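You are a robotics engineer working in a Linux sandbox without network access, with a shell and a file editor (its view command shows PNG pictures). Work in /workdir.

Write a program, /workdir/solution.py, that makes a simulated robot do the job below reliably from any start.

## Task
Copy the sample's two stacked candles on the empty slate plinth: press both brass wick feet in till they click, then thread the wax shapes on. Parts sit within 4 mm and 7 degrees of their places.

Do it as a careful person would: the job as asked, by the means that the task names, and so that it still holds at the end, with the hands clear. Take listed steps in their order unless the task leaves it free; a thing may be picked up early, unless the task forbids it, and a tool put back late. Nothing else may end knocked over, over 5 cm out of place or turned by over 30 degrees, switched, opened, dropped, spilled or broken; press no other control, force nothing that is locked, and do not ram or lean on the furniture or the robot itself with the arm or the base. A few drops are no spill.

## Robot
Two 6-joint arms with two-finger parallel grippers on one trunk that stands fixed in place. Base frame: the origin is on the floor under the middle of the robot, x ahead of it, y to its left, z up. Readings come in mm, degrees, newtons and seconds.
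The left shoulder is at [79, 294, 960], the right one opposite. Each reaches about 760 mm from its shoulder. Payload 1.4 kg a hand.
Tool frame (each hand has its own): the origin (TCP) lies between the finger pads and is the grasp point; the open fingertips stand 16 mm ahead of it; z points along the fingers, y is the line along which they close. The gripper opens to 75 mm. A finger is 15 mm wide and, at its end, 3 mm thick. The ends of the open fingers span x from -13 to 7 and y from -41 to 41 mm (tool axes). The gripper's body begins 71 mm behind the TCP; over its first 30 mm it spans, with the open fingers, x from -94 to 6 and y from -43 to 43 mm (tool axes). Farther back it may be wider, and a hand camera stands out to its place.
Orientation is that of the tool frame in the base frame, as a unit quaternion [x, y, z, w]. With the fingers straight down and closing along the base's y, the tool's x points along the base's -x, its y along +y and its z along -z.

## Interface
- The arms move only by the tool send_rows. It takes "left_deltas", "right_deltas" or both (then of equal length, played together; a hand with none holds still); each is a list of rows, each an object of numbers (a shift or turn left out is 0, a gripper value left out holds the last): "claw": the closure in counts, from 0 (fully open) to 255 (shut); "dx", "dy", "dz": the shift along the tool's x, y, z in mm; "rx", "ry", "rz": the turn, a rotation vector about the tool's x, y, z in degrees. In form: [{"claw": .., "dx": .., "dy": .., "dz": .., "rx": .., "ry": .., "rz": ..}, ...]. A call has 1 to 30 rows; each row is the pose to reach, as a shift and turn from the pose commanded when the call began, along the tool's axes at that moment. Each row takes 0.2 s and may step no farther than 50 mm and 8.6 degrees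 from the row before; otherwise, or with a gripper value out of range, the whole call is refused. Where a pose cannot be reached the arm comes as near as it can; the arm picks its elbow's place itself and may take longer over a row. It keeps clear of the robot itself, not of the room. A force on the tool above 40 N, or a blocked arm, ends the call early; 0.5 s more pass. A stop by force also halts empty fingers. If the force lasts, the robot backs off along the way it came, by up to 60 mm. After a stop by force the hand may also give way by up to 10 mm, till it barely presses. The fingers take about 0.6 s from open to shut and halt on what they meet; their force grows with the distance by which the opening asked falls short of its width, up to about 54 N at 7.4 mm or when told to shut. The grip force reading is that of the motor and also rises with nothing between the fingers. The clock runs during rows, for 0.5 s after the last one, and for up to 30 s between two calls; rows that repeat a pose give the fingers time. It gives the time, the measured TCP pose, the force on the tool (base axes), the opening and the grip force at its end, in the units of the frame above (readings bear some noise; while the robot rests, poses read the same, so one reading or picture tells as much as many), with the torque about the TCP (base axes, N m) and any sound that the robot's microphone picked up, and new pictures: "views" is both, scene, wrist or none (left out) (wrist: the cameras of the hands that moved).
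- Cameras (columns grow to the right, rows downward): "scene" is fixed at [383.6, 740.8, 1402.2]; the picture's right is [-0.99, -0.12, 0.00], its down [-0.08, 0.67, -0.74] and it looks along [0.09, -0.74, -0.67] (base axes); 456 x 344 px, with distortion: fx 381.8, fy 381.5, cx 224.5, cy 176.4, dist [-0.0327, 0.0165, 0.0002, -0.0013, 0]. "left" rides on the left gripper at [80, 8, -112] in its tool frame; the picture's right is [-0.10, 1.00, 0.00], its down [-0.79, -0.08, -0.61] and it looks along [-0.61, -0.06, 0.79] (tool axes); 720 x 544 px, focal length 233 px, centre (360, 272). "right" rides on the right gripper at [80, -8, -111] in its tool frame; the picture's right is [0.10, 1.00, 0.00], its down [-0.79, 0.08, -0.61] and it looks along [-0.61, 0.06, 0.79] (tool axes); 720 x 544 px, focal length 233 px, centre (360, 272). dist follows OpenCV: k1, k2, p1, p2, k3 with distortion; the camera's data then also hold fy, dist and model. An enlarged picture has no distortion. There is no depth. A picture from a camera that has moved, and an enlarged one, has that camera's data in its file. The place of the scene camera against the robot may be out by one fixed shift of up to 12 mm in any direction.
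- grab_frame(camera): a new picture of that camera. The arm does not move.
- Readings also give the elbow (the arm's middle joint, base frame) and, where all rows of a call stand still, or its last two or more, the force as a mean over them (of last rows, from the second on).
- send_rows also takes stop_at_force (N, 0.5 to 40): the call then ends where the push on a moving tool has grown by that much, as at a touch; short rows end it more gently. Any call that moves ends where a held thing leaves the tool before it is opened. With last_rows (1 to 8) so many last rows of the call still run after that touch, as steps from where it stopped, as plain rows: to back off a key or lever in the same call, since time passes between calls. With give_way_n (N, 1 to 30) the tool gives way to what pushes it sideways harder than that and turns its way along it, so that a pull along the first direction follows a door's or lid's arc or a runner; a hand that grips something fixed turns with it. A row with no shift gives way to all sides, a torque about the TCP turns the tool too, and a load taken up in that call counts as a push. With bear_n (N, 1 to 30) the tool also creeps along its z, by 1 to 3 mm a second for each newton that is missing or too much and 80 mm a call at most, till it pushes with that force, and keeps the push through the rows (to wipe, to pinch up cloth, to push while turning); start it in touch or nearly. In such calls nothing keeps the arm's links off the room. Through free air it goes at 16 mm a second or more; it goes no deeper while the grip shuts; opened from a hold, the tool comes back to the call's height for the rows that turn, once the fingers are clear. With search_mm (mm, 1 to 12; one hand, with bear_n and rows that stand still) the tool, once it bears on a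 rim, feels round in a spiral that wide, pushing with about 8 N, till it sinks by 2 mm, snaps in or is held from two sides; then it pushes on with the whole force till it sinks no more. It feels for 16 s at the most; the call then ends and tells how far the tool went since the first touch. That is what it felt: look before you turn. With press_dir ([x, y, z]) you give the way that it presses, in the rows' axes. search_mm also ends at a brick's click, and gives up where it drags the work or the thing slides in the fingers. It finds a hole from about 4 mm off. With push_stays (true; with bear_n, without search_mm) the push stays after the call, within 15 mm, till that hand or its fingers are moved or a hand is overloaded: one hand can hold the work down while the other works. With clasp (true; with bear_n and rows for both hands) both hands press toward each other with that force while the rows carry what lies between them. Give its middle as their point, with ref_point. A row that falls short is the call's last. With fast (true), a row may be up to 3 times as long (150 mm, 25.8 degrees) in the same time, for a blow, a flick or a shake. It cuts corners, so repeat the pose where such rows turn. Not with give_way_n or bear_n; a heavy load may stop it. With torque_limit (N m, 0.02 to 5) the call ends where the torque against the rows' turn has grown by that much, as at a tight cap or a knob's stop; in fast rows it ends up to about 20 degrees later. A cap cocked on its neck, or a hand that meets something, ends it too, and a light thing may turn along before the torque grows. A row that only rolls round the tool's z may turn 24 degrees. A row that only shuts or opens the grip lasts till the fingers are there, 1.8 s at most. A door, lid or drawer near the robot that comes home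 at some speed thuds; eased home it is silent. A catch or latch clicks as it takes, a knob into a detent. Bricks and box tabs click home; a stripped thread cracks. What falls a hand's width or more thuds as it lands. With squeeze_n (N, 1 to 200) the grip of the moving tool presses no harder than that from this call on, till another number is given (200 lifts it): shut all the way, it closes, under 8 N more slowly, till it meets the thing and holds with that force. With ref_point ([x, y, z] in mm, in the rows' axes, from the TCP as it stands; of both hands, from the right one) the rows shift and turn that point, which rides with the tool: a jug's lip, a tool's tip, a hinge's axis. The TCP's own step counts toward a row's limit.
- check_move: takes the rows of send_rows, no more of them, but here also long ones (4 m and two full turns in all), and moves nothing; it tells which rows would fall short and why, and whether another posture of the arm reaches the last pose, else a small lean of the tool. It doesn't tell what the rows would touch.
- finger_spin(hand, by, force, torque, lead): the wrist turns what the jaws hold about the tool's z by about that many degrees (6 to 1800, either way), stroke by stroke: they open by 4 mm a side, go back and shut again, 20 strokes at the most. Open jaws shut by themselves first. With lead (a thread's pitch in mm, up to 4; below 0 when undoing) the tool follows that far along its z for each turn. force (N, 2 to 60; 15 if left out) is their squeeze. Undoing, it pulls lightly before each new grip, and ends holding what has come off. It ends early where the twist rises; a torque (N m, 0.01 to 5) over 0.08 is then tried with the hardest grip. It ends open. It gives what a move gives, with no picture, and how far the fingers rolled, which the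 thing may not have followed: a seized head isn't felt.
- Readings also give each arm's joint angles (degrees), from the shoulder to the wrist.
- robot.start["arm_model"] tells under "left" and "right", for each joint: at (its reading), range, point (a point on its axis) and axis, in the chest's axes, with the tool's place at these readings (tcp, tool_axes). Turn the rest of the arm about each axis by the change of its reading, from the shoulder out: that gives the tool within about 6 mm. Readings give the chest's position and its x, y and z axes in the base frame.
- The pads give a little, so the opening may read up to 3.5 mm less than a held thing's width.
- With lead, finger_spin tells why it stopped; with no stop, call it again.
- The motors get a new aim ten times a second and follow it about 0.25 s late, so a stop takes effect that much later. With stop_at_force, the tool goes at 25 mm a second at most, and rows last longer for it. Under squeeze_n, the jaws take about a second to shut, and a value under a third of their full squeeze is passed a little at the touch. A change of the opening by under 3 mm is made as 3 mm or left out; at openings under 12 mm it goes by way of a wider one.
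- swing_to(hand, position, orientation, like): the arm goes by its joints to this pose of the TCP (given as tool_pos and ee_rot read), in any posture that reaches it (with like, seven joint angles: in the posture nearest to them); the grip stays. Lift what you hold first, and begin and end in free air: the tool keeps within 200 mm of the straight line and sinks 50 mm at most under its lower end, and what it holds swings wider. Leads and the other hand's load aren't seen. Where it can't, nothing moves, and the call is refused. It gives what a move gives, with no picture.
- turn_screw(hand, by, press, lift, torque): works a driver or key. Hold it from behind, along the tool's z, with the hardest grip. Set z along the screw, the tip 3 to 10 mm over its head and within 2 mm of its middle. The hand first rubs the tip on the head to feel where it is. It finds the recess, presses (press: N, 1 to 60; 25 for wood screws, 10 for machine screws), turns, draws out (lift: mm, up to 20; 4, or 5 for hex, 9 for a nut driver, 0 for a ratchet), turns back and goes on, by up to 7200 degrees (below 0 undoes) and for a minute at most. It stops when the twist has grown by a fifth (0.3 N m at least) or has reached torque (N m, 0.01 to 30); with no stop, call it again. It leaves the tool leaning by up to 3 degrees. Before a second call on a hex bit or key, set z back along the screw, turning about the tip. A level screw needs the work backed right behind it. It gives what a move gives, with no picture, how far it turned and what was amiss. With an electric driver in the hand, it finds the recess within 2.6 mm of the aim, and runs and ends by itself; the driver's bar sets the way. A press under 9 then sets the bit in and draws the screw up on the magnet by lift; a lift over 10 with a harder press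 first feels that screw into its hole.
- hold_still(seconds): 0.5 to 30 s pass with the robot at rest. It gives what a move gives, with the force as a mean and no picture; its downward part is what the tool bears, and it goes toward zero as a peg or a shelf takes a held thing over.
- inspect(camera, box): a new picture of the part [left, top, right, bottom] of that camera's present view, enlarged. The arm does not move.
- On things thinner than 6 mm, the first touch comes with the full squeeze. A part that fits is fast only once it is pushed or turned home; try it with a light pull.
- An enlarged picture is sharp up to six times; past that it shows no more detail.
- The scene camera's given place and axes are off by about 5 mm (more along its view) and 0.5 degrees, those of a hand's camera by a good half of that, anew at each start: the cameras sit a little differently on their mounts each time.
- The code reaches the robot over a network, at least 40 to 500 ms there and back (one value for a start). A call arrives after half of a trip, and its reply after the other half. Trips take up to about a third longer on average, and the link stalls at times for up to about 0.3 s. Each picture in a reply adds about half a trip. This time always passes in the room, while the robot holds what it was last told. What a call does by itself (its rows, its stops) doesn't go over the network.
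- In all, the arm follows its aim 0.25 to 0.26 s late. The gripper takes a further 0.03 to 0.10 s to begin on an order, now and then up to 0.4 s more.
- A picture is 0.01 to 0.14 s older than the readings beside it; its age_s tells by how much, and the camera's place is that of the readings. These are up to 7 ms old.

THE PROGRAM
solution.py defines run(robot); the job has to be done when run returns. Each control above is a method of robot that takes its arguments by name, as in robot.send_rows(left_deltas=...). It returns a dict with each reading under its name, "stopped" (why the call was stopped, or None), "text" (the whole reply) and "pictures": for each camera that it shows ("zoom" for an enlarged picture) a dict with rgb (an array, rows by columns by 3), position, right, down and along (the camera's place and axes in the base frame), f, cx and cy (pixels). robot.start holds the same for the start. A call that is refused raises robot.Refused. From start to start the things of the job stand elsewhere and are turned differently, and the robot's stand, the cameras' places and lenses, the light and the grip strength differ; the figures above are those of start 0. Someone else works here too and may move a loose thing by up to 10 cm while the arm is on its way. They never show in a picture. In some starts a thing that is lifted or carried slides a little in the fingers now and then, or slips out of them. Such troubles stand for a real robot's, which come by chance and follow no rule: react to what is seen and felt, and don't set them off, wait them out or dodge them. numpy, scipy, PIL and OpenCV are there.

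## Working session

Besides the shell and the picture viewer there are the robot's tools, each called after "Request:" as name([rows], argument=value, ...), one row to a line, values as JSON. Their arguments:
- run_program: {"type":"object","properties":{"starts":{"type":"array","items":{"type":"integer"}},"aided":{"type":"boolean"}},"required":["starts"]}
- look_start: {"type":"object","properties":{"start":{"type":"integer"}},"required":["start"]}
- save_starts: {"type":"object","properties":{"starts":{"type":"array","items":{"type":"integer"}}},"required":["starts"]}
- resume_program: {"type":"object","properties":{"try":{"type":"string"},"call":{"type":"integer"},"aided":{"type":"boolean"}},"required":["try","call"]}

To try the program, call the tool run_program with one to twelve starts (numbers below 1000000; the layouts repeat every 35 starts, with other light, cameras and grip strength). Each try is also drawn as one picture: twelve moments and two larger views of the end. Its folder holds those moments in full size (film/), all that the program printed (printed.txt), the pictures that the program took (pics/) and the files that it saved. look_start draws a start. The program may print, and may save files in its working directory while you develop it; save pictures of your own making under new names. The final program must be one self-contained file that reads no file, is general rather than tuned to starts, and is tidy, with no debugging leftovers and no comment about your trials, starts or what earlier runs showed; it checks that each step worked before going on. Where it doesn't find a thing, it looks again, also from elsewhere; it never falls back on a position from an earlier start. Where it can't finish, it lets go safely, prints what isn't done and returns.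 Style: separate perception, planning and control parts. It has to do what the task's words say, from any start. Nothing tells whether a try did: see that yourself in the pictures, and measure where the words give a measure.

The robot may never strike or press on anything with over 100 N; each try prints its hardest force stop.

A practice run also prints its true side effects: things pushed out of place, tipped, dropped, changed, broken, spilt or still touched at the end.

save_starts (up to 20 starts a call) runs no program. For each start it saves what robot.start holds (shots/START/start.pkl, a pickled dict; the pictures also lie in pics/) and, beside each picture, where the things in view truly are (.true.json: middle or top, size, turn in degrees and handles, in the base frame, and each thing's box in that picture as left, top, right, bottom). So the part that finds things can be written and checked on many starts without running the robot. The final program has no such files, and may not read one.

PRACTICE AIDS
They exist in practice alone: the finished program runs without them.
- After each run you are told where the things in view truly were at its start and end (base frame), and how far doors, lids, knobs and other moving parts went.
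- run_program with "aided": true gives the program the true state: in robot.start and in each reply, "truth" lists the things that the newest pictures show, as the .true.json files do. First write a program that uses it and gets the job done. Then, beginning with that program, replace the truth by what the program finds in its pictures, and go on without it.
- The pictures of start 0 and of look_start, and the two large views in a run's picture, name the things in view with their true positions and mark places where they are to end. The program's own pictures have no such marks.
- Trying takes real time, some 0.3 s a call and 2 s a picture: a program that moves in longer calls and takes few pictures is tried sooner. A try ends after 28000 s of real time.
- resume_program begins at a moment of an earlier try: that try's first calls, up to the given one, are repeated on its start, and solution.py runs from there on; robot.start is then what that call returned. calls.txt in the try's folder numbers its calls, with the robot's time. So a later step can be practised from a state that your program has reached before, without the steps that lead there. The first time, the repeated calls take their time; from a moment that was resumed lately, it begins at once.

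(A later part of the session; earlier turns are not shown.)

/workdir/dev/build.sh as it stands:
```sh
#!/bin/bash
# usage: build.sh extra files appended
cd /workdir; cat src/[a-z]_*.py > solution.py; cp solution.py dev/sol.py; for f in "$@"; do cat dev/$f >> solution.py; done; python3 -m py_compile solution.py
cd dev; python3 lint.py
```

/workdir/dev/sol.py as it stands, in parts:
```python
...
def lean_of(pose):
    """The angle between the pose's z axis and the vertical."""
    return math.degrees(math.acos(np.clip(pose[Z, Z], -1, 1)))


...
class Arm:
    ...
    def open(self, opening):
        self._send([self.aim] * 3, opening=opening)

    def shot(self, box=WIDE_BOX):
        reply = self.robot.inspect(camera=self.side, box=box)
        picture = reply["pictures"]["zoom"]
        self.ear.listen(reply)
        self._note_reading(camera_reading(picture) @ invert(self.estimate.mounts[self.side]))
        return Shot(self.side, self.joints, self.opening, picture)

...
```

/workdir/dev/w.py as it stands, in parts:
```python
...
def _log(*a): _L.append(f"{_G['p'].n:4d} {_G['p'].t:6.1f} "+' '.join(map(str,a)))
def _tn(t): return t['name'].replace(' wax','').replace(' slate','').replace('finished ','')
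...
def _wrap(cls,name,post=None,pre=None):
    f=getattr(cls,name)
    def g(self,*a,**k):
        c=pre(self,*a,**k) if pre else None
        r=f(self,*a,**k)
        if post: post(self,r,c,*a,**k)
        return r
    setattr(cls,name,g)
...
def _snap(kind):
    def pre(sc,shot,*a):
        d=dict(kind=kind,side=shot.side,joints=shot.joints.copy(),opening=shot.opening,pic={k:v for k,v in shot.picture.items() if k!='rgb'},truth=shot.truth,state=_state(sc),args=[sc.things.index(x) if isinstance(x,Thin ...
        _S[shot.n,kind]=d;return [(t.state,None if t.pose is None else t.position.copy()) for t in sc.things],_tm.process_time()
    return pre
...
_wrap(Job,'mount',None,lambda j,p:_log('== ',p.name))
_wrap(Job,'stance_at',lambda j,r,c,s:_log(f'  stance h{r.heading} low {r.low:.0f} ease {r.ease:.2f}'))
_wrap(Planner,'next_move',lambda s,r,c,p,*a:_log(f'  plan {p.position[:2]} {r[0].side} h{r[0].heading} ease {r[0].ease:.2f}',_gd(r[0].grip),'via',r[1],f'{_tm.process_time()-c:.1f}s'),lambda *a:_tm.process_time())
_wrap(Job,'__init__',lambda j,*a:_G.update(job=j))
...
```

```bash
cd /workdir && cat src/g_plan.py
```

```text
# ======================================================================================
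# Planning
# ======================================================================================

CRUISE = TABLE + SOCKET_FLOOR + WICK_HEIGHT + 25  # above everything on the table
HOVER = 45.0
WAX_LEANS, WICK_LEANS = (-26, -16, -8, 0, 15, 30, 45, 50, 54), (-28, 12, 30, 45, 52, 60, 68)
STEEPEST_PRESS = 52  # the greatest lean at which the wrist presses well
GENTLE_DROP = 22.0  # how far a shape may slide down its wick
GAPS, GAP_EASE = (1, 6, 24), (-2, 0, 1)  # how easy a stance is with so much room round the hand
RIGHTING_LEANS = range(-36, 55, 9)
PRESS_FORCES = (20, 26, 32)
HEADINGS = tuple(turn(Z, heading) for heading in range(0, 360, 10))

# Joint angles of the left arm; the right arm mirrors them.
PARKED = (70, 0, 92, 75, 0, 0)
SURVEY = ((20, 5, 92, 78, 0, 20), (-35, 3, 95, 78, 0, -35), (-30, 25, 66, 76, -12, 70),
          (-30, 30, 55, 76, 0, -25), (-25, 25, 66, 78, 12, -100), (8, 32, 52, 76, 0, -10),
          (15, 25, 66, 78, -12, 95))


def open_width(part):
    if part.shape is FOOT:
        return 26.0 if part.state == "fallen" else 50.0
    return min(2 * part.shape.radius + 18, FULL_OPENING)


@cache
def hand_spheres(opening):
    """Rows of x, y, z and radius that cover the gripper, the wrist and the camera."""
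    finger = []
    for z in np.linspace(14, PALM, 9):
        thickness = np.interp(-z, (-14, 13, 56), (3, 7, 34))
        finger += [(x, y, z) for x in np.linspace(6, z - 21, round((45 - z) / 12))
                   for y in (0, thickness)]
    half = max(55, opening / 2 + 35)
    body = lattice(np.linspace(6, -94, 8), np.linspace(-half, half, 10), (PALM, -95))
    points = np.vstack([*both_fingers(np.array(finger), opening), body])
    return np.vstack([
        np.pad(points, ((0, 0), (0, 1))),
        lattice((-44,), (0,), (-115, -140, -165), (36,)),
        lattice((-83,), (-20, 0, 20), (-114,), (15,)),
        lattice((5, 25, 45, 65), (0,), (-127,), (14,)),
        lattice((84,), (-10, 10), (-123,), (15,)),
    ])


def placed_spheres(pose, spheres):
    return np.c_[apply(pose, spheres[:, :3]), spheres[:, 3]]


def underside(pose, opening=FULL_OPENING):
    """The height of the hand's lowest point."""
    spheres = placed_spheres(pose, hand_spheres(opening))
    return (spheres[:, Z] - spheres[:, 3]).min()


def forearm_spheres(side, pose):
    """Rows of x, y, z and radius that cover the forearm and the motor in front of the wrist."""
    frames = SHOULDER[side] @ joint_frames(joints_for(invert(SHOULDER[side]) @ pose))
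    elbow, wrist, hand = frames[2:5, :3, 3]
    centres = np.vstack([np.linspace(elbow, wrist, 9), np.linspace(wrist, hand, 3)])
    motor = lattice((-50, -74, -98), (-24, 0, 24), WRIST_LINK + np.arange(-48, 25, 24), (16,))
    return np.vstack([np.c_[centres, [35] * 9 + [45] * 3], placed_spheres(frames[3], motor)])


def headroom(grip):
    """How far up a held part's axis a wick may reach before it nears the gripper's body."""
    origin, axis = invert(grip)[:3, 3], grip[Z, :3]
    length = (PALM - origin[Z]) / min(axis[Z], -0.1)
    return np.inf if origin[X] + length * axis[X] > PALM_EDGE + 5 else length - 6


def grip_for(part, lean):
    """The TCP's pose in a part's frame: as low as the table and the wick let the hand come."""
    grip = hand_pose((0, 0, 0), 0, lean) @ shift(*-GRIP_POINT)
    if part.shape is FOOT:
        height = min(max(WICK_HEIGHT - headroom(grip), 40 - underside(grip)), 85)
    else:
        height = max(3 - apply(grip, FINGERTIP_CORNERS)[:, Z].min(), 9)
    return shift(z=height) @ grip


def levelled(grip):
    """A grip with level jaws that close on the part's axis, as a pinch leaves it."""
    x, _, z = invert(grip)[:3, 3]
    lean = math.degrees(math.atan2(-grip[Z, X], -grip[Z, Z]))
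    return hand_pose((0, 0, 0), 0, lean) @ shift(-x, 0, -z)


def reconciled(expected, seen):
    """The grip as seen; a small change in the distance, which shows poorly, counts by half."""
    change = step_between(expected, seen)
    return shift(x=-change[X] / 2) @ seen if max(abs(change[[X, 3 + Y]])) < 3 else seen


def free_wick(part):
    """How far the wick stands up from a part's seat."""
    return SOCKET_FLOOR + WICK_HEIGHT - part.seat[Z]


def block(pose, length, width, top, radius=0.0):
    """An upright obstacle, as a function that gives the distances of points from it."""
    inverse = invert(pose)

    def distances(points):
        beyond = np.maximum(abs(apply(inverse, points)[:, :2]) - (length / 2, width / 2), 0)
        return norm(np.maximum(np.c_[norm(beyond) - radius, points[:, Z] - top], 0))

    return distances


def post(position, radius, height):
    return block(shift(*position), 0, 0, position[Z] + height, radius)


def heap(cells, top):
    """The obstacle that stands on some cells of the table's grid."""
    aside = CELL * np.minimum(cv2.distanceTransform(1 - cells, cv2.DIST_L2, 3), 1000)

    def distances(points):
        index = np.round((points - GRID[0, 0])[:, :2] / CELL).astype(int)
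        row, column = np.clip(index, 0, np.array(cells.shape) - 1).T
        return np.hypot(aside[row, column], np.maximum(points[:, Z] - top, 0))

    return distances


def clearance(spheres, obstacles):
    return min((distances(spheres[:, :3]) - spheres[:, 3]).min() for distances in obstacles)


OWN_BODY = [block(shift(*SHELF.mean(axis=0)), *np.ptp(SHELF, axis=0)[:2], SHELF.max()),
            *(post(shoulder[:3, 3], 75, 300) for shoulder in SHOULDER.values())]


def off_body(pose):
    """How far an open hand at a pose is from the robot's own body."""
    return clearance(placed_spheres(pose, hand_spheres(FULL_OPENING)), OWN_BODY)


def joint_leeway(joints):
    return np.minimum(joints - JOINT_RANGE[:, 0], JOINT_RANGE[:, 1] - joints).min()


@dataclass
class Site:
    """A place at which a part is taken up or put down."""

    position: np.ndarray
    wick: float  # how far a wick stands up from there
    obstacles: list
    attitudes: tuple = HEADINGS  # the ways in which the part's frame may lie there
    force: float = 0.0  # how hard the part has to be pressed down there


@dataclass
class Stance:
    """How a hand holds a part at a site."""

    side: str
    grip: np.ndarray  # the TCP's pose in the part's frame
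    attitude: np.ndarray
    low: float  # how far above the site the part is when the hand can go no lower
    high: float  # the same, when the hand is clear of the site
    ease: float = 0.0  # up to 1, with room to spare in the joints and round the hand

    def at(self, position, rise=0.0):
        return shift(*(position + UP * rise)) @ self.attitude @ self.grip


class Planner:
    """Chooses arms, grips, viewpoints and routes."""

    def __init__(self, scene):
        self.scene, self.estimate = scene, scene.estimate
        self.tried = []  # the parts and the stances chosen for them so far

    def obstacles(self, ignoring):
        scene, found = self.scene, []
        for thing in {scene.sample, *scene.known("standing", "fallen", "mounted")} - set(ignoring):
            points = apply(thing.pose, thing.cloud) - thing.position
            if thing.shape:
                found.append(post(thing.position, norm(points[:, :2]).max(), points[:, Z].max()))
            else:
                found.append(block(thing.pose, *PLINTH_SIZE[:2], TABLE + PLINTH_SIZE[Z]))
            if thing.shape is FOOT:
                found.append(post(apply(thing.pose, UP * WICK_HEIGHT), 10, 5))
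        found += [post(apply(scene.sample.pose, (x, 0, SOCKET_FLOOR)), DISC.radius + 4, WICK_HEIGHT)
                  for x in SOCKETS]
        return found + OWN_BODY + [heap(scene.clutter(), TABLE + 55)]

    def table_site(self, part, position):
        return Site(position, WICK_HEIGHT if part.shape is FOOT else 0.0, self.obstacles([part]))

    def seat_site(self, part):
        obstacles = self.obstacles([part, self.scene.plinth, *self.scene.below(part)])
        return Site(self.scene.seat_of(part), free_wick(part), obstacles,
                    force=PRESS_FORCES[1] * (part.shape is FOOT))

    def leeway(self, side, pose):
        """How far the joints are from their limits at a pose."""
        return joint_leeway(self.estimate.rough_joints_at(side, pose))

    def can_press(self, side, pose, force):
        """Whether the robot takes the command under which it presses down at a pose."""
        joints = self.estimate.rough_joints_at(side, pose)
        joints += JOINT_GIVE * joint_torques(joints, -force * UP)
        return joint_leeway(joints) > -3 and off_body(SHOULDER[side] @ joint_frames(joints)[-1]) > 3

    def stance(self, side, grip, opening, site):
        """The easiest stance with a given grip at a site, or None."""
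        low = max(site.wick - headroom(grip), 0.0)
        high = max(site.wick + 10 - apply(grip, FINGERTIP_CORNERS)[:, Z].min(), HOVER)
        best = None
        for attitude in site.attitudes:
            stance = Stance(side, grip, attitude, low, high)
            pose = stance.at(site.position, low)
            leeway = self.leeway(side, stance.at(site.position, high))
            if leeway < 1:
                continue
            spheres = np.vstack([placed_spheres(pose, hand_spheres(opening)),
                                 forearm_spheres(side, pose)])
            gap, leeway = clearance(spheres, site.obstacles), min(leeway, self.leeway(side, pose))
            twist = abs(self.estimate.rough_joints_at(side, pose)[4:]).sum()
            stance.ease = min(leeway / 10, np.interp(gap, GAPS, GAP_EASE)) * (1 - twist / 1000)
            if (gap > GAPS[0] and leeway > 0 and (not best or stance.ease > best.ease)
                    and self.can_press(side, pose, site.force)):
                best = stance
        return best

    def staleness(self, part, stance):
        """What speaks against a stance because one like it was chosen for a part before."""
        return 0.15 * sum(other is part and earlier.side == stance.side
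                          and np.allclose(earlier.grip, stance.grip)
                          for other, earlier in self.tried)

    def carry(self, part, source, target, leans):
        """The merit of the best way to carry a part between two sites, and its first stance."""
        best = (-np.inf, None)
        for side, lean in product(SIDES, leans):
            grip = grip_for(part, lean)
            put = self.stance(side, grip, open_width(part), target)
            take = put and self.stance(side, grip, open_width(part), source)
            if take:
                merit = (min(take.ease, put.ease) - put.low / 50 - (put.low > GENTLE_DROP)
                         - abs(lean - 15) / 300 - max(lean - 45, 0) / 18)
                best = max(best, (merit - self.staleness(part, take), take), key=itemgetter(0))
        return best

    def free_spots(self, part):
        """Places in the middle of the table with room for a part, the nearest first."""
        cells = GRID[::8, ::8][(self.scene.seen & self.scene.explained)[::8, ::8]]
        cells = cells[(abs(cells[:, :2] - (420, 0)) < (160, 420)).all(axis=1)]
        gaps = np.min([distances(cells) for distances in self.obstacles([part])], axis=0)
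        return sorted(cells[gaps > part.shape.radius + 28], key=lambda cell: norm(
            cell - part.position) + norm(cell - self.scene.plinth.position))

    def resting_place(self, side, part, grip):
        """A free spot for a held part and the stance there, as nearly upright as can be."""
        site, spots = self.table_site(part, None), self.free_spots(part)
        for tilt in sorted(range(-150, 151, 6), key=abs):
            pose = resting(part, tilt) @ grip
            if underside(pose) > min(apply(pose, FINGERTIP_CORNERS)[:, Z].min() - 2, 4):
                site.attitudes = [heading @ resting(part, tilt) for heading in HEADINGS]
                for site.position in spots[:40]:
                    stance = self.stance(side, grip, open_width(part), site)
                    if stance and stance.ease > 0.3:
                        return site.position, stance
        raise Unfinished(f"there is no room to put the {part.name} down")

    def next_move(self, part):
        """The stance to take a part up in, and the spot at which it has to change hands, if any."""
        stance, stop = (self.righting(part), None) if part.state == "fallen" else self.relay(part)
        if stance is None:
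            raise Unfinished(f"no hand can bring the {part.name} to its place")
        self.tried.append((part, stance))
        return stance, stop

    def righting(self, part):
        """The stance in which to take a fallen part so that it can be turned upright.

        Where there is no room for that, a wax shape is just moved as it lies.
        """
        beneath = [thing for thing in self.scene.known("standing", "mounted")
                   if thing.position[Z] + thing.height < part.position[Z] + 8]
        site, opening = Site(part.position, 0.0, self.obstacles([part, *beneath])), open_width(part)
        ways = [(shift(*-part.position) @ part.pose @ spin, 0.0) for spin in HEADINGS]
        ways += [(heading, 2.0) for heading in HEADINGS[::2] if part.shape is not FOOT]
        best = (-np.inf, None)
        for (attitude, cost), lean in product(ways, RIGHTING_LEANS):
            site.attitudes = [attitude]
            upright = lean + math.degrees(math.atan2(-attitude[Z, X], attitude[Z, Z]))
            cost += max(abs(upright - 10) - 35, 0) / 80 + abs(lean - 10) / 200 + attitude[Z, Y]**2
            for side, grip in product(SIDES, slid_grips(part, grip_for(part, upright))[:4:3]):
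                if underside(attitude @ grip, opening) > 2:
                    if stance := self.stance(side, grip, opening, site):
                        merit = min(stance.ease, 0.6) - cost - self.staleness(part, stance)
                        best = max(best, (merit, stance), key=itemgetter(0))
        return best[1]

    def relay(self, part):
        """The stance to take a standing part up in, and the spot for changing hands, if any."""
        source, seat = self.table_site(part, part.position), self.seat_site(part)
        leans = last_leans = WAX_LEANS
        if part.shape is FOOT:
            leans, last_leans = WICK_LEANS, [lean for lean in WICK_LEANS if lean <= STEEPEST_PRESS]
        merit, take = self.carry(part, source, seat, last_leans)
        move = take, None
        for tried, spot in enumerate(self.free_spots(part)):
            if merit > -0.5 - tried / 20:
                break
            stop = replace(source, position=spot)
            first, take = self.carry(part, source, stop, leans)
            second = self.carry(part, stop, seat, last_leans)[0] if take else first
            if min(first, second) - 0.8 > merit:
                merit, move = min(first, second) - 0.8, (take, spot)
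        return move

    def pinch(self, wick):
        """The stance in which to pinch a mounted wick above its shapes."""
        stack = [part for part in self.scene.known("mounted") if part.seat[X] == wick.seat[X]]
        height = max(sum(part.shape.height for part in stack) + 13, 105)
        site = replace(self.seat_site(wick), obstacles=self.obstacles(stack))
        grips = [hand_pose(UP * height, 0, lean) @ shift(*-GRIP_POINT) for lean in (12, 30, 45)]
        stances = [self.stance(side, grip, open_width(wick), site)
                   for grip, side in product(grips, SIDES)]
        if not any(stances):
            raise Unfinished("no hand can reach a wick whose foot has come out")
        return max(filter(None, stances), key=lambda stance: min(stance.ease, 0.6))

    def assign_sockets(self):
        """Give each wick the socket on its own side."""
        sockets = sorted(SOCKETS, key=lambda x: x * self.scene.plinth.pose[Y, X])
        for wick, x in zip(sorted(self.scene.wicks, key=lambda wick: wick.position[Y]), sockets):
            wick.seat = np.array([x, 0, SOCKET_FLOOR])

    def posed(self, side, joints):
        sign = SIDES[side]
        return self.estimate.tool_pose(side, np.multiply(joints, (sign, 1, 1, 1, sign, sign)))

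    def lookout(self, stance, position):
        """A pose above a stance, drawn back so far that the camera sees its site."""
        above = stance.at(position, CRUISE - position[Z])
        lean = math.degrees(math.asin(-above[Z, X]))
        for back in np.linspace(3 * max(lean - 20, 0), 0, 4):
            pose = shift(*back * unit(above[:2, X])) @ above
            if self.leeway(stance.side, pose) > 0 and off_body(pose) > 20:
                break
        return pose

    def viewpoints(self, point, wishes):
        """Arms and poses that show a point, each from another place, near some wished-for ones."""
        found = []
        for side, lean, heading, aside in product(SIDES, (5, 20, 35, 50), range(0, 360, 30),
                                                  (0, -150, 150)):
            pose = hand_pose(point, heading, lean) @ shift(-30, aside)
            pose = pose @ shift(z=(underside(pose) - CRUISE) / math.cos(math.radians(lean)))
            leeway, eye = self.leeway(side, pose), self.estimate.camera_pose(side, pose)[:3, 3]
            if leeway > 3 and off_body(pose) > 20:
                found.append((norm(wishes - eye).min() - 3 * min(leeway, 20), eye, side, pose))
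        while found:
            _, eye, side, pose = min(found, key=itemgetter(0))
            found = [option for option in found if norm(option[1] - eye) > 80]
            yield side, pose

    def broadsides(self, plinth):
        """Arms and poses that show the long sides of a plinth."""
        wishes = apply(plinth.pose, lattice((0,), (-280, 280), (220,)))
        return islice(self.viewpoints(plinth.position, wishes), 8)

    def tour(self, side, thing):
        """Arms and poses from which to look for a thing: where it was, and then all over."""
        if thing.pose is not None:
            yield from islice(self.viewpoints(thing.position, thing.position + 280 * UP), 3)
        for side in sorted(SIDES, key=lambda other: other != side):
            yield from ((side, self.posed(side, joints)) for joints in SURVEY)
        for point in lattice(range(-450, 451, 180), (330, 500, 670), (TABLE,))[:, [Y, X, Z]]:
            yield from islice(self.viewpoints(point, point + 280 * UP), 1)

    def aloft(self, side, pose, hang=0.0):
        """The reachable pose nearest to one raised until what hangs from it clears everything."""
        for _ in range(3):
            rise = max(CRUISE - min(underside(pose), pose[Z, 3] - hang), 0)
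            joints = self.estimate.joints_at(side, shift(z=rise) @ pose)
            within = np.clip(joints, *JOINT_RANGE.T)
            if np.array_equal(joints, within):
                return shift(z=rise) @ pose
            joints[[1, 3]] -= (within[2] - joints[2]) / 2  # keeps the aim as the elbow bends
            pose = self.estimate.tool_pose(side, np.clip(joints, *JOINT_RANGE.T))
        return pose

    def route(self, side, start, goal, hang=0.0):
        """Poses that lead up from start and over everything to the place above goal."""
        first, last = (self.estimate.joints_at(side, self.aloft(side, pose, hang))
                       for pose in (start, goal))
        count = 2 + math.ceil((abs(last - first) / (2.5, 2.5, 3, 4, 4, 4.5)).max())
        shares = (1 - np.cos(np.linspace(0, math.pi, count))) / 2
        poses = [self.estimate.tool_pose(side, first + (last - first) * share) for share in shares]
        return [self.aloft(side, pose, hang) for pose in poses]
```

```bash
cd /workdir && cat src/h_control.py src/j_job.py
```

```text
# ======================================================================================
# Control
# ======================================================================================

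ROW_SHIFT, ROW_TURN, MOST_ROWS = 45.0, 8.0, 30
HEADING_PLAY = 0.11  # backlash of the first joint, to either side
WIDE_BOX, FULL_BOX = [90, 0, 630, 408], [0, 0, 720, 544]
WAX_SQUEEZE, FULL_SQUEEZE = 10, 200


def pose_from(position, axes):
    pose = shift(*position)
    pose[:3, :3] = Rotation.from_matrix(np.transpose(axes)).as_matrix()
    return pose


def camera_reading(picture):
    return pose_from(picture["position"], [picture[axis] for axis in ("right", "down", "along")])


def camera_mount(start, side):
    """The pose of a hand's camera in its tool frame, as the robot gives it."""
    model = start["arm_model"][side]
    tool = pose_from(np.add(model["tcp"], start["chest position"]), model["tool_axes"])
    return invert(tool) @ camera_reading(start["pictures"][side])


def subdivide(start, poses, pace):
    """Poses filled in so that no step is longer than pace or turns more than a row may."""
    path = []
    for before, pose in zip([start, *poses], poses):
        step = step_between(before, pose)
        count = max(math.ceil(max(norm(step[:3]) / pace, norm(step[3:]) / ROW_TURN)), 1)
        path += [nudged(before, step * (i + 1) / count) for i in range(count)]
    return path


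class Ear:
    """Keeps count of the wick feet that are heard to click in and to pop out."""

    def __init__(self):
        self.latched, self.popped = 0, False

    def listen(self, reply):
        sounds = reply.get("heard") or ""
        self.latched = max(self.latched + sounds.count("snap") - sounds.count("pop"), 0)
        self.popped |= "pop" in sounds


class Arm:
    """One arm with its gripper and camera, moved in true poses."""

    def __init__(self, robot, side, estimate, ear):
        self.robot, self.side, self.estimate, self.ear = robot, side, estimate, ear
        self.focal = robot.start["pictures"][side]["f"]
        self.joints = None
        self._note(robot.start)
        self.aim = self.reading  # the pose last commanded, as the robot reads poses
        self.trim = np.zeros(6)  # what the joints' aims need on top, against friction and load

    @property
    def pose(self):
        return self.estimate.tool_pose(self.side, self.joints)

    def follow(self, poses, pace=ROW_SHIFT, opening=None):
        """Go through poses, by at most pace mm a row, and come to rest at the last."""
        self._send([self._aim_for(pose) for pose in (*poses, poses[-1])], pace, opening)

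    def settle(self, goal, pace=15, tolerance=1.0):
        """Go to a pose, and correct until the TCP lies within tolerance of it."""
        self.follow([goal], pace)
        for _ in range(6):
            miss = norm((goal - self.pose)[:3, 3] * (1, 1, 0.6))
            if miss < tolerance:
                return
            if miss > 12:
                break
            self.trim += 0.45 * (self.estimate.joints_at(self.side, goal) - self.joints)
            self._send([self._aim_for(goal)])
        if norm((goal - self.pose)[:3, 3]) > tolerance + 3:
            self.trim[:] = 0
            self.follow([self.pose])
            raise Blocked("something holds the hand back")

    def push(self, pose, forces):
        """Press down at a pose with one force after another."""
        self._send([self._aim_for(pose, -force * UP) for force in forces])

    def stir(self, pose, radius, force):
        """Rub once round a pose while pressing down."""
        angles = radius + np.linspace(0, math.tau, 13)
        ways = [*np.c_[np.cos(angles), np.sin(angles), 0 * angles], np.zeros(3), np.zeros(3)]
        self._send([self._aim_for(shift(*radius * way) @ pose, force * (0.4 * way - UP))
                    for way in ways], pace=6)

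    def close(self, part):
        squeeze = FULL_SQUEEZE if part.shape is FOOT else WAX_SQUEEZE
        for _ in range(3):
            before = self.opening
            self._send([self.aim], opening=0, squeeze_n=squeeze)
            if before - self.opening < 1:
                break

    def open(self, opening):
        self._send([self.aim] * 3, opening=opening)

    def shot(self, box=WIDE_BOX):
        reply = self.robot.inspect(camera=self.side, box=box)
        picture = reply["pictures"]["zoom"]
        self.ear.listen(reply)
        self._note_reading(camera_reading(picture) @ invert(self.estimate.mounts[self.side]))
        return Shot(self.side, self.joints, self.opening, picture)

    def box_round(self, points, margin):
        """The part of the camera's view that shows some points with margin mm round them."""
        local = apply(invert(self.estimate.camera_pose(self.side, self.pose)), points)
        size, scales = np.array(FULL_BOX[2:]), self.focal / np.maximum(local[:, 2:], 10)
        low = np.clip(((local[:, :2] - margin) * scales).min(axis=0) + size / 2, 0, size)
        high = np.clip(((local[:, :2] + margin) * scales).max(axis=0) + size / 2, 0, size)
        half = size / 2 * np.clip(((high - low) / size).max(), 1 / 6, 1)
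        middle = np.clip((low + high) / 2, half, size - half)
        return [round(edge) for edge in (*(middle - half), *(middle + half))]

    def _aim_for(self, pose, force=(0, 0, 0)):
        """The command under which the soft joints bring the TCP to a pose and exert a force."""
        joints = self.estimate.joints_at(self.side, pose)
        joints += (JOINT_GIVE + self.estimate[self.side][SAG]) * joint_torques(joints, force)
        return SHOULDER[self.side] @ joint_frames(joints)[-1]

    def _send(self, aims, pace=ROW_SHIFT, opening=None, **options):
        aims = subdivide(self.aim, aims, pace)
        for first in range(0, len(aims), MOST_ROWS):
            rows = []
            for aim in aims[first:first + MOST_ROWS]:
                step = step_between(np.eye(4), invert(self.aim) @ aim)
                rows.append(dict(zip(("dx", "dy", "dz", "rx", "ry", "rz"), step.tolist())))
            if opening is not None:
                rows[0]["claw"] = round(255 * (1 - opening / FULL_OPENING))
            try:
                reply = self.robot.send_rows(**{f"{self.side}_deltas": rows}, **options)
            except self.robot.Refused as refusal:
                raise Setback(f"a move was refused: {refusal}") from refusal
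            self._note(reply)
            self.aim = aim
            if reply["stopped"]:
                self.aim = self.reading
                raise Setback(reply["stopped"])
            if "out of reach" in reply["text"]:
                self._stay(reply)
                raise Setback("a pose was out of reach")

    def _stay(self, reply):
        """Command the pose that the arm has got to."""
        self.aim = self.reading
        with suppress(self.robot.Refused):
            self._note(self.robot.swing_to(
                hand=self.side, position=reply[f"{self.side}_tool_pos"],
                orientation=reply[f"{self.side}_ee_rot"], like=reply[f"{self.side}_joint angles"]))

    def _note(self, reply):
        axes = Rotation.from_quat(reply[f"{self.side}_ee_rot"]).as_matrix().T
        self._note_reading(pose_from(reply[f"{self.side}_tool_pos"], axes))
        self.opening = reply[f"{self.side}_gripper_width"]
        self.ear.listen(reply)

    def _note_reading(self, reading):
        joints = joints_for(invert(SHOULDER[self.side]) @ reading)
        if self.joints is not None:
            joints[0] += np.clip(self.joints[0] - joints[0], -HEADING_PLAY, HEADING_PLAY)
        self.reading, self.joints = reading, joints


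# ======================================================================================
# The job
# ======================================================================================

ATTEMPTS = 12
PRESS_RAMP = np.array([0.3, 0.45, 0.6, 0.7, 0.8, 0.9, 1, 1, 1, 0.8, 0.6, 0.4, 0.2, 0, 0])
SEARCH_OFFSETS = ((0, 0), (-2.5, 0), (2.5, 0), (0, 2.5), (0, -2.5), (0, 0))
CREEP = 1.4  # how far a level hand gets ahead as it starts to sink


class Job:
    """Leads one arm at a time through the steps, while the other one is parked."""

    def __init__(self, robot):
        self.scene = Scene({side: camera_mount(robot.start, side) for side in SIDES})
        self.planner = Planner(self.scene)
        self.ear = Ear()
        self.arms = {side: Arm(robot, side, self.scene.estimate, self.ear) for side in SIDES}
        self.arm = self.arms["left"]
        self.load = self.grip = None  # the part in the hand, and the TCP's pose in its frame

    # Moving and looking

    def travel(self, side, pose, opening=None):
        """Bring a hand over everything to the place above a pose."""
        if side != self.arm.side:
            self.park()
            self.arm = self.arms[side]
        hang = self.grip[Z, 3] + self.load.height / 5 if self.load else 0.0
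        self.arm.trim[:] = 0
        self.arm.follow(self.planner.route(side, self.arm.pose, pose, hang), opening=opening)

    def park(self):
        self.travel(self.arm.side, self.planner.posed(self.arm.side, PARKED))

    def look(self, thing=None, margin=30):
        """Update the scene from the working hand's camera. Tells whether a thing was seen."""
        box = self.arm.box_round(apply(thing.pose, thing.cloud), margin) if thing else FULL_BOX
        if self.load:
            self.load.pose = self.arm.pose @ invert(self.grip)
        return thing in self.scene.observe(self.arm.shot(box))

    def examine(self, part, spot):
        return self.scene.examine(self.arm.shot(self.arm.box_round([spot], 65)), part, spot)

    def find(self, thing):
        """Look for a missing thing from here, and then from one place after another."""
        tour = self.planner.tour(self.arm.side, thing)
        while thing.state == "missing":
            shot = self.arm.shot(FULL_BOX)
            self.scene.observe(shot)
            if thing.state != "missing" or thing.shape and any(
                    self.examine(thing, spot) for spot in self.scene.leads(shot, thing)):
                return
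            viewpoint = next(tour, None)
            if viewpoint is None:
                raise Unfinished(f"the {thing.name} is nowhere to be seen")
            self.travel(*viewpoint)

    def survey(self):
        """Map the table and calibrate both arms."""
        shots = []
        for side in ("right", "left"):
            calibrated = False
            for joints in SURVEY:
                self.travel(side, self.planner.posed(side, joints))
                shots.append(self.arm.shot())
                calibrated = calibrated or self.scene.calibrate_mount(shots[-1])
        self.scene.calibrate_arms(shots)
        for shot in shots:
            self.scene.observe(shot)

    def study(self, plinth):
        """Find out which way a plinth faces and, from the sample, where each part belongs."""
        scene = self.scene
        self.find(plinth)
        unread = plinth is scene.sample
        for viewpoint in self.planner.broadsides(plinth):
            if scene.plate_votes[plinth] >= CERTAIN and not unread:
                return
            self.travel(*viewpoint)
            self.look(plinth)
            if unread and scene.plate_votes[plinth] >= CERTAIN:
                box = self.arm.box_round(scene.sample_axes(), 35)
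                unread = not scene.read_sample(self.arm.shot(box))
        if scene.plate_votes[plinth] < CERTAIN / 2 or unread:
            raise Unfinished(f"the {plinth.name} cannot be made out")

    # Handling a part

    def take(self, part, stance):
        arm, state, planned = self.arms[stance.side], part.state, part.pose

        def check_place(seen):
            if not seen:
                part.state = "missing"
            moved, tipped = norm((part.pose - planned)[:3, [3, Z]].T)
            if part.state != state or moved > 12 or tipped > 0.5:
                raise Setback(f"the {part.name} is not where it was")

        self.travel(arm.side, self.planner.lookout(stance, part.position), open_width(part))
        self.look()
        check_place(state != "fallen" or self.examine(part, part.middle))
        self.travel(arm.side, stance.at(part.position, stance.high))
        arm.settle(stance.at(part.position, stance.high), pace=25, tolerance=5)
        arm.follow([stance.at(part.position, 35)], pace=20)
        check_place(state == "fallen" or self.look(part) or self.look(part, 90))
        arm.settle(stance.at(part.position, 12), tolerance=2)
        arm.settle(stance.at(part.position), pace=6, tolerance=1.3)
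        arm.close(part)
        self.load, self.grip, part.state = part, levelled(invert(part.pose) @ arm.pose), "held"
        self.check_load()
        arm.follow([shift(z=45) @ arm.pose], pace=12)
        self.check_load()

    def check_load(self):
        if not self.holding():
            raise Setback(f"the {self.load.name} is not in the hand")

    def holding(self):
        shape = self.load.shape
        if shape is FOOT:
            return 0.7 < self.arm.opening < 5
        return shape.radius < self.arm.opening < 2 * shape.radius + 3

    def check_grip(self, stance):
        """See how the part now sits in the hand, and suit a stance to that."""
        self.check_load()
        part, arm = self.load, self.arm
        places = np.vstack([apply(arm.pose @ invert(grip), part.cloud)
                            for grip in slid_grips(part, self.grip)])
        seen = self.scene.measure_grip(arm.shot(arm.box_round(places, 14)), part, self.grip)
        if seen is not None:
            stance.grip = self.grip = reconciled(self.grip, levelled(seen))

    def let_go(self, position, stance):
        """Open the hand over a place and rise; the part counts as missing until it is seen."""
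        part, self.load = self.load, None
        part.pose, part.state = shift(*position), "missing"
        self.arm.open(open_width(part))
        self.arm.follow([stance.at(position, stance.high)], pace=18)
        self.look(part, 60)

    def stance_at(self, site):
        stance = self.planner.stance(self.arm.side, self.grip, open_width(self.load), site)
        if stance is None:
            raise Setback(f"the hand cannot get there with the {self.load.name}")
        return stance

    def put_down(self, position, stance):
        self.travel(stance.side, stance.at(position, stance.high))
        with suppress(Blocked):
            self.check_grip(stance)
            self.arm.settle(stance.at(position, 30), pace=20, tolerance=2)
            self.check_grip(stance)
            self.arm.follow([stance.at(position, -2)], pace=4)
        self.let_go(position, stance)

    def bring_over_seat(self):
        """Carry the load to the plinth, which is checked on the way. Gives the stance there."""
        plinth, part = self.scene.plinth, self.load
        for _ in range(3):
            site = self.planner.seat_site(part)
            stance = self.stance_at(site)
            self.travel(stance.side, self.planner.lookout(stance, site.position))
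            self.check_grip(stance)
            if not self.look(plinth):
                self.look()
            if plinth.state == "missing":
                break
            if norm(self.scene.seat_of(part) - site.position) < 10:
                self.travel(stance.side, stance.at(site.position, stance.high))
                return stance
        raise Setback("the plinth is not where it was")

    def poise(self, stance, rise, offset):
        """Hold the load exactly over its seat. Gives the hand's pose for the seat itself."""
        for _ in range(3):
            seat = self.scene.seat_of(self.load)
            hover = stance.at(seat, rise + 20)
            self.arm.follow([hover], pace=15)
            self.check_grip(stance)
            self.look(self.scene.plinth, 10)
            moved = norm(self.scene.seat_of(self.load) - seat)
            if self.scene.plinth.state == "missing" or moved > 20:
                raise Setback("the plinth is not where it was")
            if moved < 3:
                break
        aside = apply(stance.attitude, (offset[X] - CREEP * self.grip[X, Z], offset[Y], 0))
        seated = stance.at(self.scene.seat_of(self.load) + aside)
        self.arm.settle(shift(z=rise) @ seated, pace=8, tolerance=0.8)
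        return seated

    def height_over(self, pose):
        return (self.arm.pose - pose)[Z, 3]

    def press_in(self, wick):
        """Set the held wick's foot into its socket and press it until it clicks."""
        stance, arm = self.bring_over_seat(), self.arm
        for offset in SEARCH_OFFSETS:
            seated = self.poise(stance, 7.5, offset)
            arm.push(shift(z=4) @ seated, (0, 1, 2, 3, 3))
            for radius in (1.5, 3, 4.5, 6):
                if self.height_over(seated) > 2.2:
                    arm.stir(shift(z=3) @ seated, radius, 3)
            if self.height_over(seated) < 2.2 and self.press(len(self.mounted_wicks()) + 1):
                return self.let_go(self.scene.seat_of(wick), stance)
        raise Setback("a wick's foot did not click in")

    def press(self, wanted):
        """Press down on a pinched wick, harder each time, until so many feet have clicked in."""
        pose = self.arm.pose
        for force in PRESS_FORCES:
            with suppress(Setback):
                self.arm.push(pose, force * PRESS_RAMP)
            if self.ear.latched >= wanted:
                return True
        return False

    def mounted_wicks(self):
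        return [wick for wick in self.scene.wicks if wick.state == "mounted"]

    def refasten(self):
        """Press the mounted wicks in again if one of them was heard to come out."""
        wicks, hand = self.mounted_wicks(), self.arm.pose[:3, 3]
        for wick in 3 * sorted(wicks, key=lambda wick: norm(wick.position - hand)):
            if self.ear.latched >= len(wicks) and not self.ear.popped:
                return
            stance = self.planner.pinch(wick)
            self.travel(stance.side, self.planner.lookout(stance, wick.position), open_width(wick))
            if not self.look(self.scene.plinth):
                raise Setback("the plinth does not show under the hand")
            self.travel(stance.side, stance.at(wick.position, stance.high))
            self.arm.settle(stance.at(wick.position), pace=8)
            self.arm.close(wick)
            self.ear.popped = False
            self.press(len(wicks))
            self.arm.open(open_width(wick))
        if self.ear.latched < len(wicks):
            raise Unfinished("a wick's foot does not stay in")

    def thread(self, part):
        """Lower the held shape onto its wick."""
        stance, arm = self.bring_over_seat(), self.arm
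        tip = free_wick(part)
        for offset in SEARCH_OFFSETS:
            seated = self.poise(stance, tip + 3.5, offset)
            arm.follow([shift(z=tip - 14) @ seated], pace=3)
            if self.height_over(seated) < tip - 5 and norm((arm.pose - seated)[:2, 3]) < 4.5:
                arm.follow([shift(z=max(tip - headroom(self.grip), 0)) @ seated], pace=6)
                return self.let_go(self.scene.seat_of(part), stance)
        raise Setback(f"the {part.name} did not go onto its wick")

    def recover(self):
        """Empty the hand: put its part down upright, or note that it has fallen out."""
        part = self.load
        if part is None:
            return
        self.arm.close(part)
        if self.holding():
            return self.put_down(*self.planner.resting_place(self.arm.side, part, self.grip))
        part.pose, part.state, self.load = shift(*self.arm.pose[:2, 3], TABLE), "missing", None
        self.arm.open(FULL_OPENING)

    def mount(self, part):
        """Bring a part to its seat, and see it there."""
        for _ in range(ATTEMPTS):
            try:
                self.recover()
                for thing in (self.scene.plinth, part, *self.scene.wicks, *self.scene.wax):
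                    self.find(thing)
                self.refasten()
                if part.state == "mounted":
                    return
                fallen = part.state == "fallen"
                stance, stop = self.planner.next_move(part)
                self.take(part, stance)
                if fallen:
                    self.recover()
                elif stop is not None:
                    self.put_down(stop, self.stance_at(self.planner.table_site(part, stop)))
                elif part.shape is FOOT:
                    self.press_in(part)
                else:
                    self.thread(part)
            except Setback as setback:
                print(f"Trying again: {setback}.")
        raise Unfinished(f"the {part.name} could not be brought to its place")

    def work(self):
        self.survey()
        self.study(self.scene.sample)
        self.study(self.scene.plinth)
        for wick in self.scene.wicks:
            self.find(wick)
        self.planner.assign_sockets()
        for part in self.scene.wicks + sorted(self.scene.wax, key=lambda part: part.seat[Z]):
            self.mount(part)


def run(robot):
    job = Job(robot)
    try:
        job.work()
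    except (Setback, Unfinished) as reason:
        left = [part.name for part in job.scene.wicks + job.scene.wax if part.state != "mounted"]
        print(f"Not done, as {reason}. Not in place: {', '.join(left)}.")
    with suppress(Setback, Unfinished):
        job.recover()
        job.park()
```

```bash
cd /workdir/dev && cat ed.py && python3 - <<'E'
s=open('w.py').read()
s=s.replace("_wrap(Job,'stance_at',lambda j,r,c,s:_log(f'  stance h{r.heading} low {r.low:.0f} ease {r.ease:.2f}'))",
"def _hd(s): return round(math.degrees(math.atan2(-s.attitude[0,1],s.attitude[1,1])))\n_wrap(Job,'stance_at',lambda j,r,c,s:_log(f'  stance h{_hd(r)} low {r.low:.0f} ease {r.ease:.2f}'))\n"
"_wrap(Planner,'resting_place',lambda s,r,c,*a:_log(f'  rest {r[0]} h{_hd(r[1])} tilt {lean_of(r[1].attitude):.0f} ease {r[1].ease:.2f} {_tm.process_time()-c:.1f}s'),lambda *a:_tm.process_time())\n"
"_wrap(Scene,'examine',lambda s,r,c,shot,p,spot:_log(f'  examine #{shot.n} {p.name} at {spot[:2]}',r,p.state,(p.position,round(lean_of(p.pose))) if r else '','true',[(t['centre'],t['tilt']) for t in shot.truth or [] if _tn(t)==p.name]),_snap('examine'))")
s=s.replace("h{r[0].heading}","h{_hd(r[0])}")
open('w.py','w').write(s)
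E
./build.sh w.py; cat rp.py; cat lint.py | head -40
```

```text
def sub(p,a,b,new):
    p='/workdir/src/'+p;s=open(p).read();assert s.count(a)==1,(p,a,s.count(a));i=s.index(a);j=s.index(b,i) if b else len(s);open(p,'w').write(s[:i]+new+s[j:])
def rep(p,a,b):
    p='/workdir/src/'+p;s=open(p).read();assert s.count(a)==1,(p,a,s.count(a));open(p,'w').write(s.replace(a,b))
from sol import *
import pickle,glob,os,sys
from vz import *
from mont import mont
from functools import lru_cache
def rdir(r):
    a,_,b=str(r).partition('.');return glob.glob(f'/workdir/runs/{int(a):03d}_start{b or "*"}')[0]
@lru_cache(2)
def snaps(r): return pickle.load(open(rdir(r)+'/snaps.pkl','rb'))
@lru_cache(9)
def pics(r):
    ns=[int(l.split()[0]) for l in open(rdir(r)+'/calls.txt') if 'inspect' in l];fs=sorted(glob.glob(rdir(r)+'/pics/*_zoom.png'),key=lambda f:int(os.path.basename(f).split('_')[0]))
    return dict(zip(ns,fs))
def load(r,n,kind=None):
    S=snaps(r);d=next(v for k,v in S.items() if k[0]==n and kind in (None,k[1]));s=pickle.loads(d['state'])
    sc=Scene(s['mounts']);e=sc.estimate;key=lambda k:k if isinstance(k,str) else sc.things[k]
    e.slots={key(k):v for k,v in s['slots'].items()};e.mean,e.covariance,e.last_eye=s['mean'],s['cov'],s['eye'];sc.wood=s['wood']
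    sc.plate_votes={key(k):v for k,v in s['votes'].items()}
    sc.seen,sc.explained=(np.unpackbits(s[k])[:sc.seen.size].reshape(sc.seen.shape).astype(bool) for k in ('seen','expl'))
    for t,v in zip(sc.things,s['things']): t.pose,t.state,t.seat=v[:3]
    rgb=cv2.imread(pics(r)[n])[...,::-1].copy()
    sh=Shot(d['side'],d['joints'],d['opening'],dict(d['pic'],rgb=rgb));sh.truth=d['truth'];sh.n=n
    return sc,sh,[sc.things[a] if isinstance(a,int) else a for a in d['args']]
def outl(v,cloud,pose,n=90): return apply(pose,silhouette(cloud,n)(v,pose)[0])
import dis,builtins,types,sol,re
src=open('/workdir/dev/sol.py').read()
def walk(c):
    yield c
    for k in c.co_consts:
        if isinstance(k,types.CodeType): yield from walk(k)
for c in walk(compile(src,'s','exec')):
    for i in dis.get_instructions(c):
        if i.opname=='LOAD_GLOBAL' and not hasattr(sol,i.argval) and not hasattr(builtins,i.argval): print('UNDEFINED',i.argval,'in',c.co_name)
for n in set(re.findall(r'def (\w+)',src))|{n for n in vars(sol) if not n.startswith('__')}:
    if len(re.findall(r'\b'+n+r'\b',src))<2 and n!='run' and not n.startswith('__'): print('unused',n)
for pre,cls in (('planner',sol.Planner),('scene',sol.Scene),('arm',sol.Arm),('estimate',sol.Estimate),('view',sol.View)):
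    for n in set(re.findall(r'\b'+pre+r'\.(\w+)',src)):
        if not hasattr(cls,n) and n not in cls.__init__.__code__.co_names and n not in('opening','reading'): print('ATTR?',pre,n)
for i,l in enumerate(src.split('\n')):
    if len(l)>100: print('long',i+1,len(l))
```

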